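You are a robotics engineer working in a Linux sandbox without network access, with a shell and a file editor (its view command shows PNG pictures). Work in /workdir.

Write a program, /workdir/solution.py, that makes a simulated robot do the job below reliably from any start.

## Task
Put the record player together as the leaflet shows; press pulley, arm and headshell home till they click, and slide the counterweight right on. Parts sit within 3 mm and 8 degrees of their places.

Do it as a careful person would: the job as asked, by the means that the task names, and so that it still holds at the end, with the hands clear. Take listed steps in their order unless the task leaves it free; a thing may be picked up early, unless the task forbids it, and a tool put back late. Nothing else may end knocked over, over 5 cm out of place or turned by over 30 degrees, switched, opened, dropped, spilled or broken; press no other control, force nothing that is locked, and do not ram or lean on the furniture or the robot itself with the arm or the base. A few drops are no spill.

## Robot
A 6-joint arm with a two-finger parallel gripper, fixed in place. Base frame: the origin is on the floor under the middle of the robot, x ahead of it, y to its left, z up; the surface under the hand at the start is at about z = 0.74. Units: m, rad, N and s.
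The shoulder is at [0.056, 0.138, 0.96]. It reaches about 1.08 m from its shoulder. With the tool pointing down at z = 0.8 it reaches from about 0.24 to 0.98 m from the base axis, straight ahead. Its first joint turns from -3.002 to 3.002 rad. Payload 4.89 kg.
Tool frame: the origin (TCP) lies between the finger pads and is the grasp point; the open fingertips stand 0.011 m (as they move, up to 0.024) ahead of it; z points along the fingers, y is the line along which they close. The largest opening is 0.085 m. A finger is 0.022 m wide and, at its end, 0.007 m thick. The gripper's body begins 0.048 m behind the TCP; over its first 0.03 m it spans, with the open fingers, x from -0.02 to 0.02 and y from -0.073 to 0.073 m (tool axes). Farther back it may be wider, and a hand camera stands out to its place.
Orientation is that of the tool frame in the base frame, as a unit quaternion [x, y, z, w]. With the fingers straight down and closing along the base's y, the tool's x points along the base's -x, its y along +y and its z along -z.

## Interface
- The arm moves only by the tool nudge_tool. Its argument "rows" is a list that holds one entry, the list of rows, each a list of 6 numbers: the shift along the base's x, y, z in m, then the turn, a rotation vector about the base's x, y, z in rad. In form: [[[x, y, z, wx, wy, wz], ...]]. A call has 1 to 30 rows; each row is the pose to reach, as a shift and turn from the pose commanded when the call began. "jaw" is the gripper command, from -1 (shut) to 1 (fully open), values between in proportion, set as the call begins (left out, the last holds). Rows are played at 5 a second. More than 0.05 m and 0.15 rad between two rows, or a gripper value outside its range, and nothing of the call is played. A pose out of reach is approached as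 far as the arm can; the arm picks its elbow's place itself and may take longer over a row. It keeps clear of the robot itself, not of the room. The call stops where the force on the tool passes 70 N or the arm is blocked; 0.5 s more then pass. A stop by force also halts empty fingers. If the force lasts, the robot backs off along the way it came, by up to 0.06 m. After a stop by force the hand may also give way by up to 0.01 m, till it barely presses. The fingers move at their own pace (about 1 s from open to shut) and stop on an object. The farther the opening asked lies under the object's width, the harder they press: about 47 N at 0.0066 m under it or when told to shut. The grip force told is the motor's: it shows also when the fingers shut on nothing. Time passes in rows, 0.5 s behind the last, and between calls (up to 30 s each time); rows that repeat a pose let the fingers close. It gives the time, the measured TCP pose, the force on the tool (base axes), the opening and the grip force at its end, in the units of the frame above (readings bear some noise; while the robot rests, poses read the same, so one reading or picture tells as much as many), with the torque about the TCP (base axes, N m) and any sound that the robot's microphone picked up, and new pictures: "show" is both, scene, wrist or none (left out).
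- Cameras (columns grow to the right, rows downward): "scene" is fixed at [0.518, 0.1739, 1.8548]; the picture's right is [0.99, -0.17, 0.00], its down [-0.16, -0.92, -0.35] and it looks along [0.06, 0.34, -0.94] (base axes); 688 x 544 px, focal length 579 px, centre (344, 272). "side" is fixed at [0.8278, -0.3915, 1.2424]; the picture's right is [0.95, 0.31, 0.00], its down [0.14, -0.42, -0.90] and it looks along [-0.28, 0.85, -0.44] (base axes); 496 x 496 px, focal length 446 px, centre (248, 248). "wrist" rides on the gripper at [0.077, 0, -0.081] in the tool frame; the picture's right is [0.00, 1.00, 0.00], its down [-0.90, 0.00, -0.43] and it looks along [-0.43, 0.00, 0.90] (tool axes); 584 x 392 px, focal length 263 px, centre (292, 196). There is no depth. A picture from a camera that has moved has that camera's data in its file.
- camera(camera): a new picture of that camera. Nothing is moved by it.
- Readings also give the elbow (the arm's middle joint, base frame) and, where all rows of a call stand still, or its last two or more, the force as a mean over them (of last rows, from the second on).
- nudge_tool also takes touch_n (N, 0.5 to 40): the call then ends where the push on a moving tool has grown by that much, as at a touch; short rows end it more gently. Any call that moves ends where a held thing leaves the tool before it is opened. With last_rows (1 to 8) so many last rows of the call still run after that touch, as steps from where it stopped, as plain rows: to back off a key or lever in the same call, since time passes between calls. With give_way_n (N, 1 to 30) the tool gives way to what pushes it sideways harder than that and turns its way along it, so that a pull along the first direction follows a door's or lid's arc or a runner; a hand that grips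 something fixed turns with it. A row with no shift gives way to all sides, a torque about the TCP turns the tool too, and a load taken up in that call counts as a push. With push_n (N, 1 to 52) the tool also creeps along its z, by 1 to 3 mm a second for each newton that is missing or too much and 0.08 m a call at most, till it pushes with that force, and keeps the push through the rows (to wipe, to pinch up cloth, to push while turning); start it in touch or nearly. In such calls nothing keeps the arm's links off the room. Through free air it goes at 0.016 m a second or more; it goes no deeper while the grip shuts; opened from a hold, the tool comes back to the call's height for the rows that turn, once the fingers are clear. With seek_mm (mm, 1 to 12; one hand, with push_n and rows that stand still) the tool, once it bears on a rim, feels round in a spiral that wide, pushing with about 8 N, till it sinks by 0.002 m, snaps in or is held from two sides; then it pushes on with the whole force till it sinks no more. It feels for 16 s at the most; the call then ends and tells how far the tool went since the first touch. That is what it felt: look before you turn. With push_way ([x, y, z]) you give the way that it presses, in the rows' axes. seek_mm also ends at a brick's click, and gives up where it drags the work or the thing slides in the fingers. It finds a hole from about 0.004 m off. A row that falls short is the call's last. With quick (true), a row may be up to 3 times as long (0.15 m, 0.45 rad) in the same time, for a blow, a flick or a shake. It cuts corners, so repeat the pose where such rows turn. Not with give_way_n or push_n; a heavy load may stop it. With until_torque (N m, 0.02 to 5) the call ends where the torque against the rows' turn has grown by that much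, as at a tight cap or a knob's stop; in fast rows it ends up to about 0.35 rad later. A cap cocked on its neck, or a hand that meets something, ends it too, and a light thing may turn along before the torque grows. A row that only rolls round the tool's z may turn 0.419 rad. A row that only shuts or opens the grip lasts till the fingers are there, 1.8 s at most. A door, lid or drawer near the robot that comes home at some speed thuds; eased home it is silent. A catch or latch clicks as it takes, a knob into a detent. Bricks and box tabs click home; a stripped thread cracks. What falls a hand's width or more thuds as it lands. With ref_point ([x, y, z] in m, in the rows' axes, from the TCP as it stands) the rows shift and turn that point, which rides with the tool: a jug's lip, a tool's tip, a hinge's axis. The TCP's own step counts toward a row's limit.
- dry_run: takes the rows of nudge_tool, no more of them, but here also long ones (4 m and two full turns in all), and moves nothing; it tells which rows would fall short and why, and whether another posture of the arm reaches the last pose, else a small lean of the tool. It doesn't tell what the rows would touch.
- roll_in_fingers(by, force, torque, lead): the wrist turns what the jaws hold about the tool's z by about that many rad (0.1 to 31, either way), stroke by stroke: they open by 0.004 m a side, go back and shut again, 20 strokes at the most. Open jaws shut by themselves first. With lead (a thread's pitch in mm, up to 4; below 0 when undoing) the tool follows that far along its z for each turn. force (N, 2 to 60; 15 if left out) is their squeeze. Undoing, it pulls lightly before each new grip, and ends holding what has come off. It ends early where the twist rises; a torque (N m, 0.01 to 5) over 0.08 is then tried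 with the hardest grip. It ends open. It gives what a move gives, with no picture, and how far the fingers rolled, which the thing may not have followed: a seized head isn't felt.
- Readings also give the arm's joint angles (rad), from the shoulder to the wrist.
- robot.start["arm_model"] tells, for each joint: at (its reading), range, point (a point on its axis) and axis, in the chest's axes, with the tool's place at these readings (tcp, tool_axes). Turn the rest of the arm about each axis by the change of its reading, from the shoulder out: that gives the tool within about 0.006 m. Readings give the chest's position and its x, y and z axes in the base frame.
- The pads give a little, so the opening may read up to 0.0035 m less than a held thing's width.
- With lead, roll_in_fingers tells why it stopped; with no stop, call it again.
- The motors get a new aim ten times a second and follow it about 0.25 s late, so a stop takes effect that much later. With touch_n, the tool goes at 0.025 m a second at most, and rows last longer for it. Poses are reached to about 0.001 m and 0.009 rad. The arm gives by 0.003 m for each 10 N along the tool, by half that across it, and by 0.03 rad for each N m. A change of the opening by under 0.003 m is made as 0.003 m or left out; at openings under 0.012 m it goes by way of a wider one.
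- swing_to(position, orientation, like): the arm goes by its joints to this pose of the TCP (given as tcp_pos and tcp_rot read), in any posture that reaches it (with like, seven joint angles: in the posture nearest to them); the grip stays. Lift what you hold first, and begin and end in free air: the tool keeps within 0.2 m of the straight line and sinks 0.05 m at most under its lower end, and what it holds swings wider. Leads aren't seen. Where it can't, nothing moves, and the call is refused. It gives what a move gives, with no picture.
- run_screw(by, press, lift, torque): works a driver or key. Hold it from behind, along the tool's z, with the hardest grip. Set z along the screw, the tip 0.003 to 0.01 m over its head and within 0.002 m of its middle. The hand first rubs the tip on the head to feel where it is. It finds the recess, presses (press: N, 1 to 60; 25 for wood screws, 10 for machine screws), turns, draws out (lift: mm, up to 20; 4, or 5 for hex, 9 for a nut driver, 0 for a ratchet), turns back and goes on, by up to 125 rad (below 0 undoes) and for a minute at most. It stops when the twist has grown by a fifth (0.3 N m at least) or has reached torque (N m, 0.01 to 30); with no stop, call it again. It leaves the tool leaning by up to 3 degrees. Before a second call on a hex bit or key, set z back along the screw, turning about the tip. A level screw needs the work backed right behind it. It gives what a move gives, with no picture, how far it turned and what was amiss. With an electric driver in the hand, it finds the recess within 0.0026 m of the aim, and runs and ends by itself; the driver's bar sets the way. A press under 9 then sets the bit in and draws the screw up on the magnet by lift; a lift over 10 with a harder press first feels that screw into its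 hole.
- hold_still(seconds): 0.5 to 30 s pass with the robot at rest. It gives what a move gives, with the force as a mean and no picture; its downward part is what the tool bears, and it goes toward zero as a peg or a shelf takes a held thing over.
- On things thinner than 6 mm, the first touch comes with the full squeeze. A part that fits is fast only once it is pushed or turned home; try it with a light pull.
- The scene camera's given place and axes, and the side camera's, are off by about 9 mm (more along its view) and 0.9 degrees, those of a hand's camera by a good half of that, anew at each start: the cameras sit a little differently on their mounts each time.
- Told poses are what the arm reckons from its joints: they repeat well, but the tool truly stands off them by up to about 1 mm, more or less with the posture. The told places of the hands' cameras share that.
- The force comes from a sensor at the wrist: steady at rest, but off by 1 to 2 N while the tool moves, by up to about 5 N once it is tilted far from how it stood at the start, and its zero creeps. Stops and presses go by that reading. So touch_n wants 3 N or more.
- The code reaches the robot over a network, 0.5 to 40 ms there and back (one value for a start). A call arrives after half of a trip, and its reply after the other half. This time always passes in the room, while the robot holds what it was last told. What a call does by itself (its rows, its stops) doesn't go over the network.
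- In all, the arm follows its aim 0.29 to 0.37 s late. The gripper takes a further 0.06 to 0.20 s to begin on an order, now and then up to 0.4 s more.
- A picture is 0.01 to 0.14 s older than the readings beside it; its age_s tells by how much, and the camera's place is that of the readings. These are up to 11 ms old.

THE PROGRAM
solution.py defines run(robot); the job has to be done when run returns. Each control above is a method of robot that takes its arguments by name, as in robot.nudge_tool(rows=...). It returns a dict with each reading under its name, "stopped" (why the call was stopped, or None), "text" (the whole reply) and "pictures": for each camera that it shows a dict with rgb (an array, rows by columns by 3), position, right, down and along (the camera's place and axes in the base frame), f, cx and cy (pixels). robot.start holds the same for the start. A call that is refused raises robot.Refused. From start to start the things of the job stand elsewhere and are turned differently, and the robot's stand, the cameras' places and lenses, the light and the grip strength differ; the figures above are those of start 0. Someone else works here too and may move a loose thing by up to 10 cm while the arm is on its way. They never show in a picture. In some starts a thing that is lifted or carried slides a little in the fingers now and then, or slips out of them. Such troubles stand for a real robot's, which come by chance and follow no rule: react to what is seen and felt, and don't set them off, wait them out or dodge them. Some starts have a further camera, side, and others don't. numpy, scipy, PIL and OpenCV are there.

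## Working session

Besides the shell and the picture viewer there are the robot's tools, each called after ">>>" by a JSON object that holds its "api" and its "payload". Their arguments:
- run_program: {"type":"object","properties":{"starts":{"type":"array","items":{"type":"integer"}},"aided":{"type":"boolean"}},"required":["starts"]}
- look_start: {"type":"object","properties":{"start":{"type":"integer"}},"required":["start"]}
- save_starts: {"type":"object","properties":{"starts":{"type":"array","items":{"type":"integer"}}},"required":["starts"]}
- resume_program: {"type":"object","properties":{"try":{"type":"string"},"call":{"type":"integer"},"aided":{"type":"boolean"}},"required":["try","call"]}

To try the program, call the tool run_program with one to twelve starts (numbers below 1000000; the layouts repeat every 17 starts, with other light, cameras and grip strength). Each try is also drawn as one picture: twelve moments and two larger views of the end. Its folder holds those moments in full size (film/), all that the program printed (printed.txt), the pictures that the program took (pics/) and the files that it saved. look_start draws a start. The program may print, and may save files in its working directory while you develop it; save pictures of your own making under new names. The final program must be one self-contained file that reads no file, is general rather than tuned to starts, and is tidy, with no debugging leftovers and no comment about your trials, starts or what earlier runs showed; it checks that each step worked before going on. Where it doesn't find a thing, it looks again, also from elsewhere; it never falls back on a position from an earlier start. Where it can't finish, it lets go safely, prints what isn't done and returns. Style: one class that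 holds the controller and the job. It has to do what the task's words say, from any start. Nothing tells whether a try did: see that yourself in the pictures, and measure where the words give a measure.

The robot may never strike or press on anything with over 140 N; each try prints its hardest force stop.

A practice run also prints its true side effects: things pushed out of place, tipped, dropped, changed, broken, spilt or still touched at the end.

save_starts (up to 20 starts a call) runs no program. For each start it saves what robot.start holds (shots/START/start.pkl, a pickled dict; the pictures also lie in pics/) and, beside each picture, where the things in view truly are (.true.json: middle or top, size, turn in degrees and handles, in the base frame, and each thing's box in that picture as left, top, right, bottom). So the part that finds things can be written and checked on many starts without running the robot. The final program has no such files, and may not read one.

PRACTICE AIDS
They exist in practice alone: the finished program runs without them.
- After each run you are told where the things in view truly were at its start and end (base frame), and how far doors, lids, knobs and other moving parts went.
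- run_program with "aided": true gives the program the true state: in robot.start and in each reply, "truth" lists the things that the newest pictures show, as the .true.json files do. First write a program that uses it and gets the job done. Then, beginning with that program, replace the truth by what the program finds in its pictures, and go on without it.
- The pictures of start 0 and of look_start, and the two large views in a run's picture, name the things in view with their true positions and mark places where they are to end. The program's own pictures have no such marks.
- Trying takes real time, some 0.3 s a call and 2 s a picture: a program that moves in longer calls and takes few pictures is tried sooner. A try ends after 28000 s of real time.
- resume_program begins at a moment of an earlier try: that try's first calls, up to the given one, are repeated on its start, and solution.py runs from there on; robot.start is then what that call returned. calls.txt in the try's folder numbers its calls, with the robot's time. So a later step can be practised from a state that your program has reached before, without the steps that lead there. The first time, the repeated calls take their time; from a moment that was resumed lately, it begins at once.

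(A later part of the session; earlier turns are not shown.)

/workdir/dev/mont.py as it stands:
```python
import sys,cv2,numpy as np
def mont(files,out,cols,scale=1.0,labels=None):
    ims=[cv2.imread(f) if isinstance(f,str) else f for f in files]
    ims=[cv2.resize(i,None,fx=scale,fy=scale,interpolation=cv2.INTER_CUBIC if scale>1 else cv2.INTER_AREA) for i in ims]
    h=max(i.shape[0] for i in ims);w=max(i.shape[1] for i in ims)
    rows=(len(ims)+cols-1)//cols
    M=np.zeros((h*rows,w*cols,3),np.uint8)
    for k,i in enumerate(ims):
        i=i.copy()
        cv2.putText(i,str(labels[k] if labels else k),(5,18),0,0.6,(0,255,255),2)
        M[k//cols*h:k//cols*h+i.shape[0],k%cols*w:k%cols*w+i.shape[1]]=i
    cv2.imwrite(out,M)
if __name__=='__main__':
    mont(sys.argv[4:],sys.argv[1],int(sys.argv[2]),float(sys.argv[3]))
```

View /workdir/dev/ms.png

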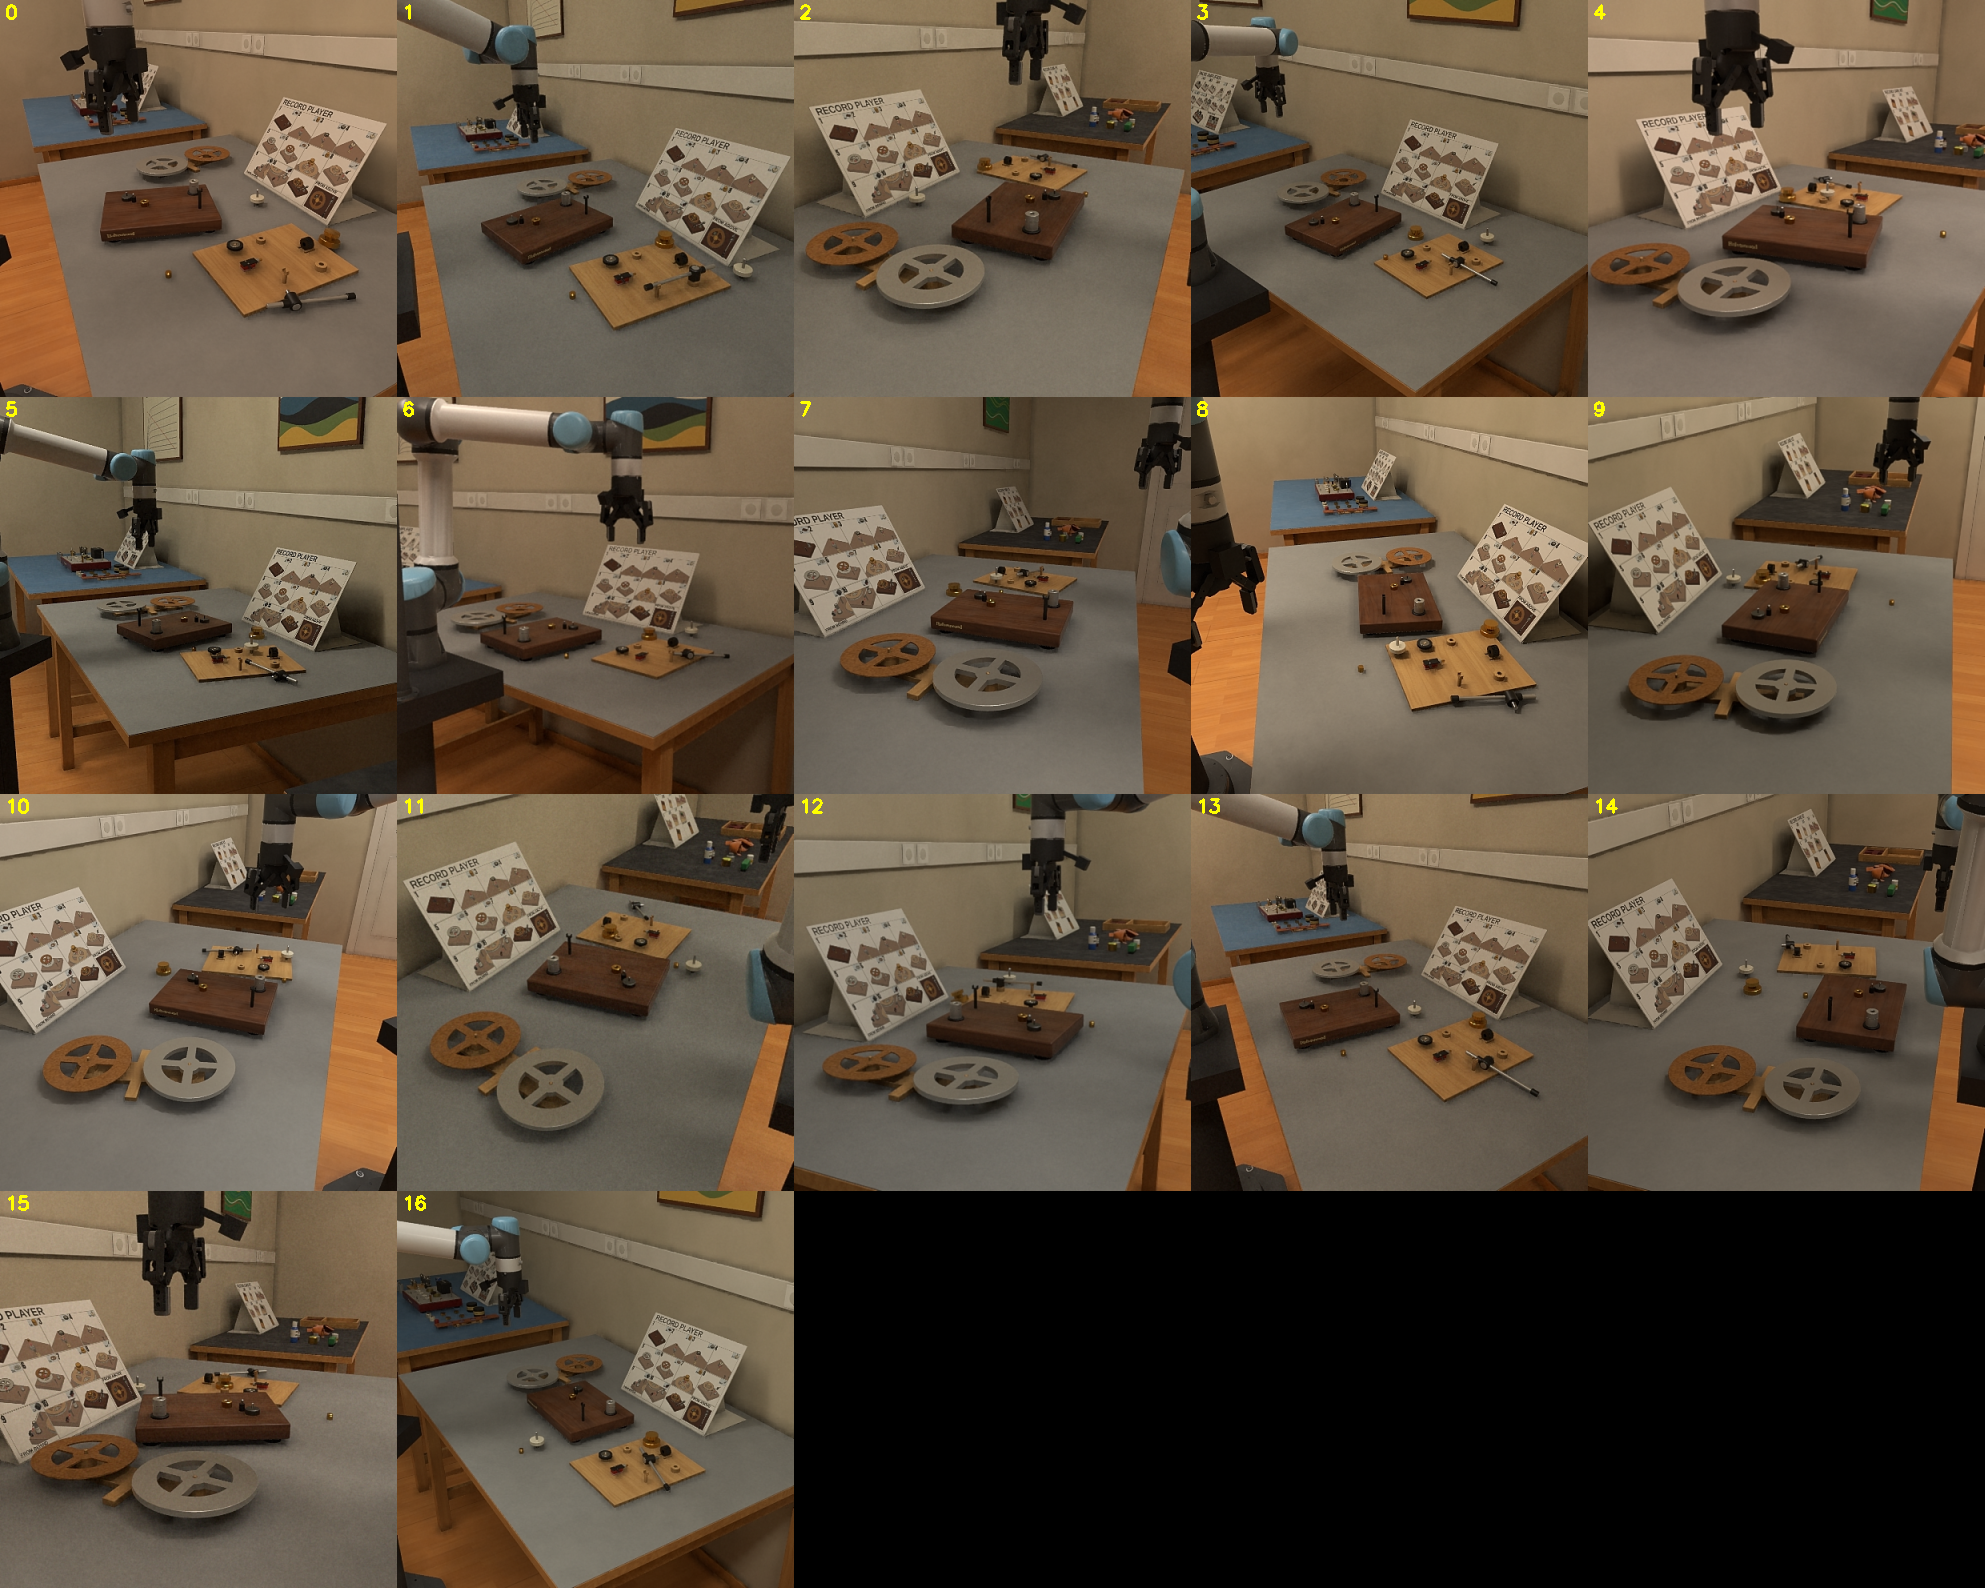

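```bash
cd /workdir; cat > dev/base.py <<'E'
import numpy as np, cv2, pickle, json, os, time
from scipy.spatial.transform import Rotation as Rot
np.set_printoptions(precision=4,suppress=True,linewidth=160)
def Rz(a): return Rot.from_rotvec([0,0,a]).as_matrix()
def Rx(a): return Rot.from_rotvec([a,0,0]).as_matrix()
def Ry(a): return Rot.from_rotvec([0,a,0]).as_matrix()
DOWN=np.diag([-1.,1,-1])
CAMP=np.array([0.077,0,-0.081])
class B:
    def __init__(s,robot):
        s.r=robot; s.take(robot.start); s.cp=s.p.copy(); s.cR=s.R.copy(); s.n=0; s.truth={}
        s.tr(robot.start)
    def tr(s,d):
        t=d.get('truth')
        if t:
            if isinstance(t,dict): t=t.get('things',[])
            for x in t:
                s.truth[x['name']]=x
    def take(s,d):
        s.d=d; s.p=np.array(d['tcp_pos']); s.R=Rot.from_quat(d['tcp_rot']).as_matrix()
    def go(s,p,R=None,step=0.04,rstep=0.14,hold=0,verbose=False,**kw):
        p=np.array(p,float); R=s.cR if R is None else R
        w=Rot.from_matrix(R@s.cR.T).as_rotvec(); d=p-s.cp
        n=int(max(1,np.ceil(np.linalg.norm(d)/step),np.ceil(np.linalg.norm(w)/rstep)))
        fr=[(i+1)/n for i in range(n)]+[1]*hold
        done=0
        while fr:
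            ch,fr=fr[:30],fr[30:]
            rows=[list(map(float,np.r_[d*(f-done),w*(f-done)])) for f in ch]
            r=s.r.nudge_tool(rows=[rows],**kw); s.take(r); s.tr(r)
            if verbose: print(r['text'])
            if r['stopped']:
                print('STOP',r['stopped'],s.p,r['force']); s.cp=s.p.copy(); s.cR=s.R.copy(); return r
            s.cp=s.cp+d*(ch[-1]-done); s.cR=Rot.from_rotvec(w*(ch[-1]-done)).as_matrix()@s.cR; done=ch[-1]
        return r
    def jaw(s,w,n=6,**kw):
        r=s.r.nudge_tool(rows=[[[0]*6]*n],jaw=float(np.clip(w/0.085*2-1,-1,1)),**kw); s.take(r); return r
    def snap(s,name,cam='wrist'):
        r=s.r.camera(camera=cam); s.tr(r)
        p=r['pictures'][cam]
        if 'tcp_pos' in r: s.take(r)
        q=dict(p); q['tcp']=s.p; q['R']=s.R; q['truth']=dict(s.truth); q['grip']=s.d.get('grip_width'); q['joints']=s.d.get('joint angles')
        pickle.dump(q,open(f'v_{s.n:03d}_{name}.pkl','wb')); s.n+=1
        return q
    def lookpose(s,target,dist,yaw,tilt=0.0):
        R=Rz(yaw)@Ry(-tilt)@DOWN
        al=R@np.array([-0.43,0,0.903])
        return np.array(target)-al*dist-R@CAMP,R
E
cat > dev/e1.py <<'E'
def run(robot):
    b=B(robot)
    print(robot.start.keys()); print(os.getcwd(), os.listdir('.'))
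    try: print(os.listdir('/workdir'))
    except Exception as e: print(e)
    print(robot.start['truth'])
    T=b.truth
    r=b.go(b.cp+[0,0,0.02],verbose=True)
    print(r.keys())
    r=robot.camera(camera='wrist'); print(r.keys(), r['text'])
    # leaflet
    for y in (-0.15,-0.05,0.05):
        p,R=b.lookpose([0.93,y,0.86],0.24,0,0.45); b.go(p,R); b.snap('leaf')
    b.go([0.6,0,1.0],DOWN)
    c=np.array(T['walnut plinth']['centre'])
    for name in ['walnut plinth','spoked platter','cork mat']:
        c=np.array(T[name]['centre']); c[2]=0.78
        for yaw in (0,1.2,-1.2):
            p,R=b.lookpose(c,0.24,yaw,-0.2); b.go(p,R); b.snap(name.split()[-1])
    for name in ['motor pulley','idler wheel','headshell','pickup arm','counterweight','spindle weight','spindle hub']:
        c=np.array(T[name]['centre'])
        for yaw,tilt in ((0,0),(-1.3,0.3),(1.3,0.3)):
            p,R=b.lookpose(c,0.17,yaw,tilt); b.go(b.cp+[0,0,0.06]); b.go(p+[0,0,0.06],R); b.go(p); b.snap(name.split()[-1]); print(name,b.p-p)
    b.go(b.cp+[0,0,0.1])
E
cat dev/base.py dev/e1.py > solution.py
```

```text
(no output)
```

>>> {"api": "run_program", "payload": {"starts": [12], "aided": true}}

```text
start 12: the program ran to its end; ended at 154 s after 112 calls; force stops 0; side effects: none; picture: runs/003_start12/film.png
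truly, at the start (base frame, m): walnut plinth middle [0.585, -0.048, 0.793], turned -2.0 degrees; spoked platter middle [0.53, 0.279, 0.775], turned -92.0 degrees; cork mat middle [0.746, 0.271, 0.771], turned -92.0 degrees; spindle hub middle [0.776, -0.537, 0.767], turned -86.0 degrees; idler wheel middle [0.606, -0.276, 0.763], turned -83.0 degrees; spindle weight middle [0.818, -0.251, 0.765], turned 167.0 degrees; counterweight middle [0.769, -0.331, 0.766], turned -83.0 degrees; motor pulley middle [0.416, -0.201, 0.747], turned 49.0 degrees; pickup arm middle [0.717, -0.413, 0.771], turned -83.0 degrees; headshell middle [0.614, -0.357, 0.759], turned -83.0 degrees; parts board middle [0.67, -0.343, 0.762], turned -83.0 degrees
truly, at the end (base frame, m): walnut plinth middle [0.585, -0.048, 0.793], turned -2.0 degrees; spoked platter middle [0.53, 0.279, 0.775], turned -92.0 degrees; cork mat middle [0.746, 0.271, 0.771], turned -92.0 degrees; spindle hub middle [0.776, -0.537, 0.767], turned -86.0 degrees; idler wheel middle [0.606, -0.276, 0.763], turned -83.0 degrees; spindle weight middle [0.818, -0.251, 0.765], turned 167.0 degrees; counterweight middle [0.769, -0.331, 0.766], turned -83.0 degrees; motor pulley middle [0.416, -0.201, 0.747], turned 49.0 degrees; pickup arm middle [0.717, -0.413, 0.771], turned -83.0 degrees; headshell middle [0.614, -0.357, 0.759], turned -83.0 degrees; parts board middle [0.67, -0.343, 0.762], turned -83.0 degrees
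6, -0.276, 0.763], 'size': [0.04, 0.04, 0.008], 'yaw': -83.0, 'tilt': 0, 'foot_top_z': [0.759, 0.767]}, {'name': 'spindle weight', 'centre': [0.818, -0.251, 0.765], 'size': [0.052, 0.052, 0.034], 'yaw': 167.0, 'tilt': 20, 'foot_top_z': [0.738, 0.792]}, {'name': 'counterweight', 'centre': [0.769, -0.331, 0.766], 'size': [0.03, 0.03, 0.018], 'yaw': -83.0, 'tilt': 90, 'foot_top_z': [0.751, 0.781]}, {'name': 'motor pulley', 'centre': [0.416, -0.201, 0.747], 'size': [0.014, 0.014, 0.014], 'yaw': 49.0, 'tilt': 0, 'foot_top_z': [0.74, 0.755]}, {'name': 'pickup arm', 'centre': [0.717, -0.413, 0.771], 'size': [0.026, 0.186, 0.043], 'yaw': -83.0, 'tilt': 0, 'foot_top_z': [0.749, 0.793]}, {'name': 'headshell', 'centre': [0.614, -0.357, 0.759], 'size': [0.031, 0.018, 0.054], 'yaw': -83.0, 'tilt': 90, 'foot_top_z': [0.75, 0.768]}, {'name': 'parts board', 'centre': [0.67, -0.343, 0.762], 'size': [0.23, 0.3, 0.044], 'yaw': -83.0, 'tilt': 0, 'foot_top_z': [0.74, 0.784]}]
time: 0.9
tcp_pos: [0.504, -0.0831, 1.0665]
tcp_rot: [0.001, 1.0, -0.001, 0.001]
force: [-0.1, 0.2, -0.3]
moment: [-0.03, -0.02, 0.0]
grip_width: 0.0851
finger_force: 0.1
joint angles: [-0.487, -0.127, 0.0, 1.887, 1.761, 1.571, -0.483]
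elbow: [0.0151, 0.031, 1.3818]
joints allow a turn about the tool's z of: [3.491, -2.443]
chest position: [0.0001, -0.0001, 0.9599]
chest axes: [[1.0, 0.0, 0.0], [0.0, 1.0, 0.0], [0.0, 0.0, 1.0]]
dict_keys(['stopped', 'text', 'time', 'tcp_pos', 'tcp_rot', 'force', 'moment', 'grip_width', 'finger_force', 'joint angles', 'elbow', "joints allow a turn about the tool's z of", 'chest position', 'chest axes', 'truth', 'pictures'])
dict_keys(['stopped', 'text', 'taken', 'truth', 'pictures']) taken
motor pulley [ 0.0001 -0.0003 -0.0001]
motor pulley [-0.0001  0.0001  0.0001]
motor pulley [-0.0001 -0.0001 -0.0004]
idler wheel [-0.0003  0.0005 -0.0005]
idler wheel [ 0.0002 -0.0001  0.0001]
idler wheel [ 0.0002 -0.     -0.    ]
headshell [0.0001 0.0003 0.0001]
headshell [-0.0002  0.0003 -0.    ]
headshell [-0.0001  0.0004  0.0003]
pickup arm [-0.0002  0.0001 -0.0004]
pickup arm [ 0.0003  0.0001 -0.0002]
pickup arm [-0.0001  0.0001  0.0007]
counterweight [-0.0002 -0.0001 -0.0001]
counterweight [ 0.      0.0002 -0.    ]
counterweight [-0.0002  0.001  -0.    ]
spindle weight [0.     0.0001 0.0002]
spindle weight [-0.0001  0.0002  0.0001]
spindle weight [ 0.      0.0008 -0.    ]
spindle hub [0.     0.0004 0.0004]
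spindle hub [ 0.0002  0.0004 -0.0007]
spindle hub [-0.0017  0.0059 -0.0006]
```

```bash
cd /workdir; ls runs/003_start12 runs/003_start12/*/ | head -90; head -c 900 runs/003_start12/printed.txt; head -5 runs/003_start12/calls.txt
```

```text
runs/003_start12:
calls.txt
film
film.png
pics
printed.txt
solution.py
v_000_leaf.pkl
v_001_leaf.pkl
v_002_leaf.pkl
v_003_plinth.pkl
v_004_plinth.pkl
v_005_plinth.pkl
v_006_platter.pkl
v_007_platter.pkl
v_008_platter.pkl
v_009_mat.pkl
v_010_mat.pkl
v_011_mat.pkl
v_012_pulley.pkl
v_013_pulley.pkl
v_014_pulley.pkl
v_015_wheel.pkl
v_016_wheel.pkl
v_017_wheel.pkl
v_018_headshell.pkl
v_019_headshell.pkl
v_020_headshell.pkl
v_021_arm.pkl
v_022_arm.pkl
v_023_arm.pkl
v_024_counterweight.pkl
v_025_counterweight.pkl
v_026_counterweight.pkl
v_027_weight.pkl
v_028_weight.pkl
v_029_weight.pkl
v_030_hub.pkl
v_031_hub.pkl
v_032_hub.pkl

runs/003_start12/film/:
00_0s.png
01_12s.png
02_26s.png
03_37s.png
04_52s.png
05_64s.png
06_85s.png
07_97s.png
08_109s.png
09_125s.png
10_142s.png
11_154s.png

runs/003_start12/pics/:
000_scene.json
000_scene.png
000_side.json
000_side.png
000_wrist.json
000_wrist.png
002_wrist.json
002_wrist.png
004_wrist.json
004_wrist.png
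006_wrist.json
006_wrist.png
009_wrist.json
009_wrist.png
012_wrist.json
012_wrist.png
015_wrist.json
015_wrist.png
017_wrist.json
017_wrist.png
020_wrist.json
020_wrist.png
022_wrist.json
022_wrist.png
025_wrist.json
025_wrist.png
027_wrist.json
027_wrist.png
030_wrist.json
030_wrist.png
032_wrist.json
032_wrist.png
037_wrist.json
037_wrist.png
dict_keys(['stopped', 'text', 'time', 'tcp_pos', 'tcp_rot', 'force', 'moment', 'grip_width', 'finger_force', 'joint angles', 'elbow', 'chest position', 'chest axes', 'truth', 'pictures', 'arm_model'])
/workdir/runs/003_start12 ['.link', 'solution.py', 'printed.txt', 'pics']
['shots', 'solution.py', 'dev', 'pics', 'start0', 'runs']
[{'name': 'walnut plinth', 'centre': [0.585, -0.048, 0.793], 'size': [0.31, 0.23, 0.106], 'yaw': -2.0, 'tilt': 0, 'foot_top_z': [0.74, 0.846]}, {'name': 'spoked platter', 'centre': [0.53, 0.279, 0.775], 'size': [0.19, 0.19, 0.01], 'yaw': -92.0, 'tilt': 0, 'foot_top_z': [0.77, 0.78]}, {'name': 'cork mat', 'centre': [0.746, 0.271, 0.771], 'size': [0.182, 0.182, 0.003], 'yaw': -92.0, 'tilt': 0, 'foot_top_z': [0.77, 0.773]}, {'name': 'spindle hub', 'centre': [0.776, -0.537, 0.767], 'size': [0.042, 0.042, 0.054], 'yaw': -86.0, 'tilt': 0, 'foot_top_z': [0.74, 0.794]}1 0.9 s nudge_tool
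2 0.9 s camera
3 3.6 s nudge_tool
4 3.7 s camera
5 5.0 s nudge_tool
```

```bash
cd /workdir; cat > dev/vw.py <<'E'
import sys,glob,pickle,cv2,numpy as np
sys.path.insert(0,'/workdir/dev')
from mont import mont
def load(f): return pickle.load(open(f,'rb'))
def bgr(q,g=0.7):
    im=q['rgb'][...,::-1].astype(np.float32)/255
    return (np.clip(im,0,1)**g*255).astype(np.uint8)
def show(files,out,cols,scale,crop=None,g=0.7):
    ims=[]
    for f in files:
        im=bgr(load(f),g)
        if crop: im=im[196-crop:196+crop,292-crop:292+crop]
        ims.append(im)
    mont(ims,out,cols,scale,[f.split('/')[-1][2:-4] for f in files])
E
python3 - <<'E'
import sys; sys.path.insert(0,'dev')
from vw import *
F=sorted(glob.glob('runs/003_start12/v_*.pkl'))
show(F[1:2],'dev/a.png',1,3.2,g=0.9)
show(F[3:12],'dev/b.png',3,1.15)
show(F[12:21],'dev/c.png',3,4,65)
show(F[21:],'dev/d.png',3,2.3,110)
E
```

```text
(no output)
```

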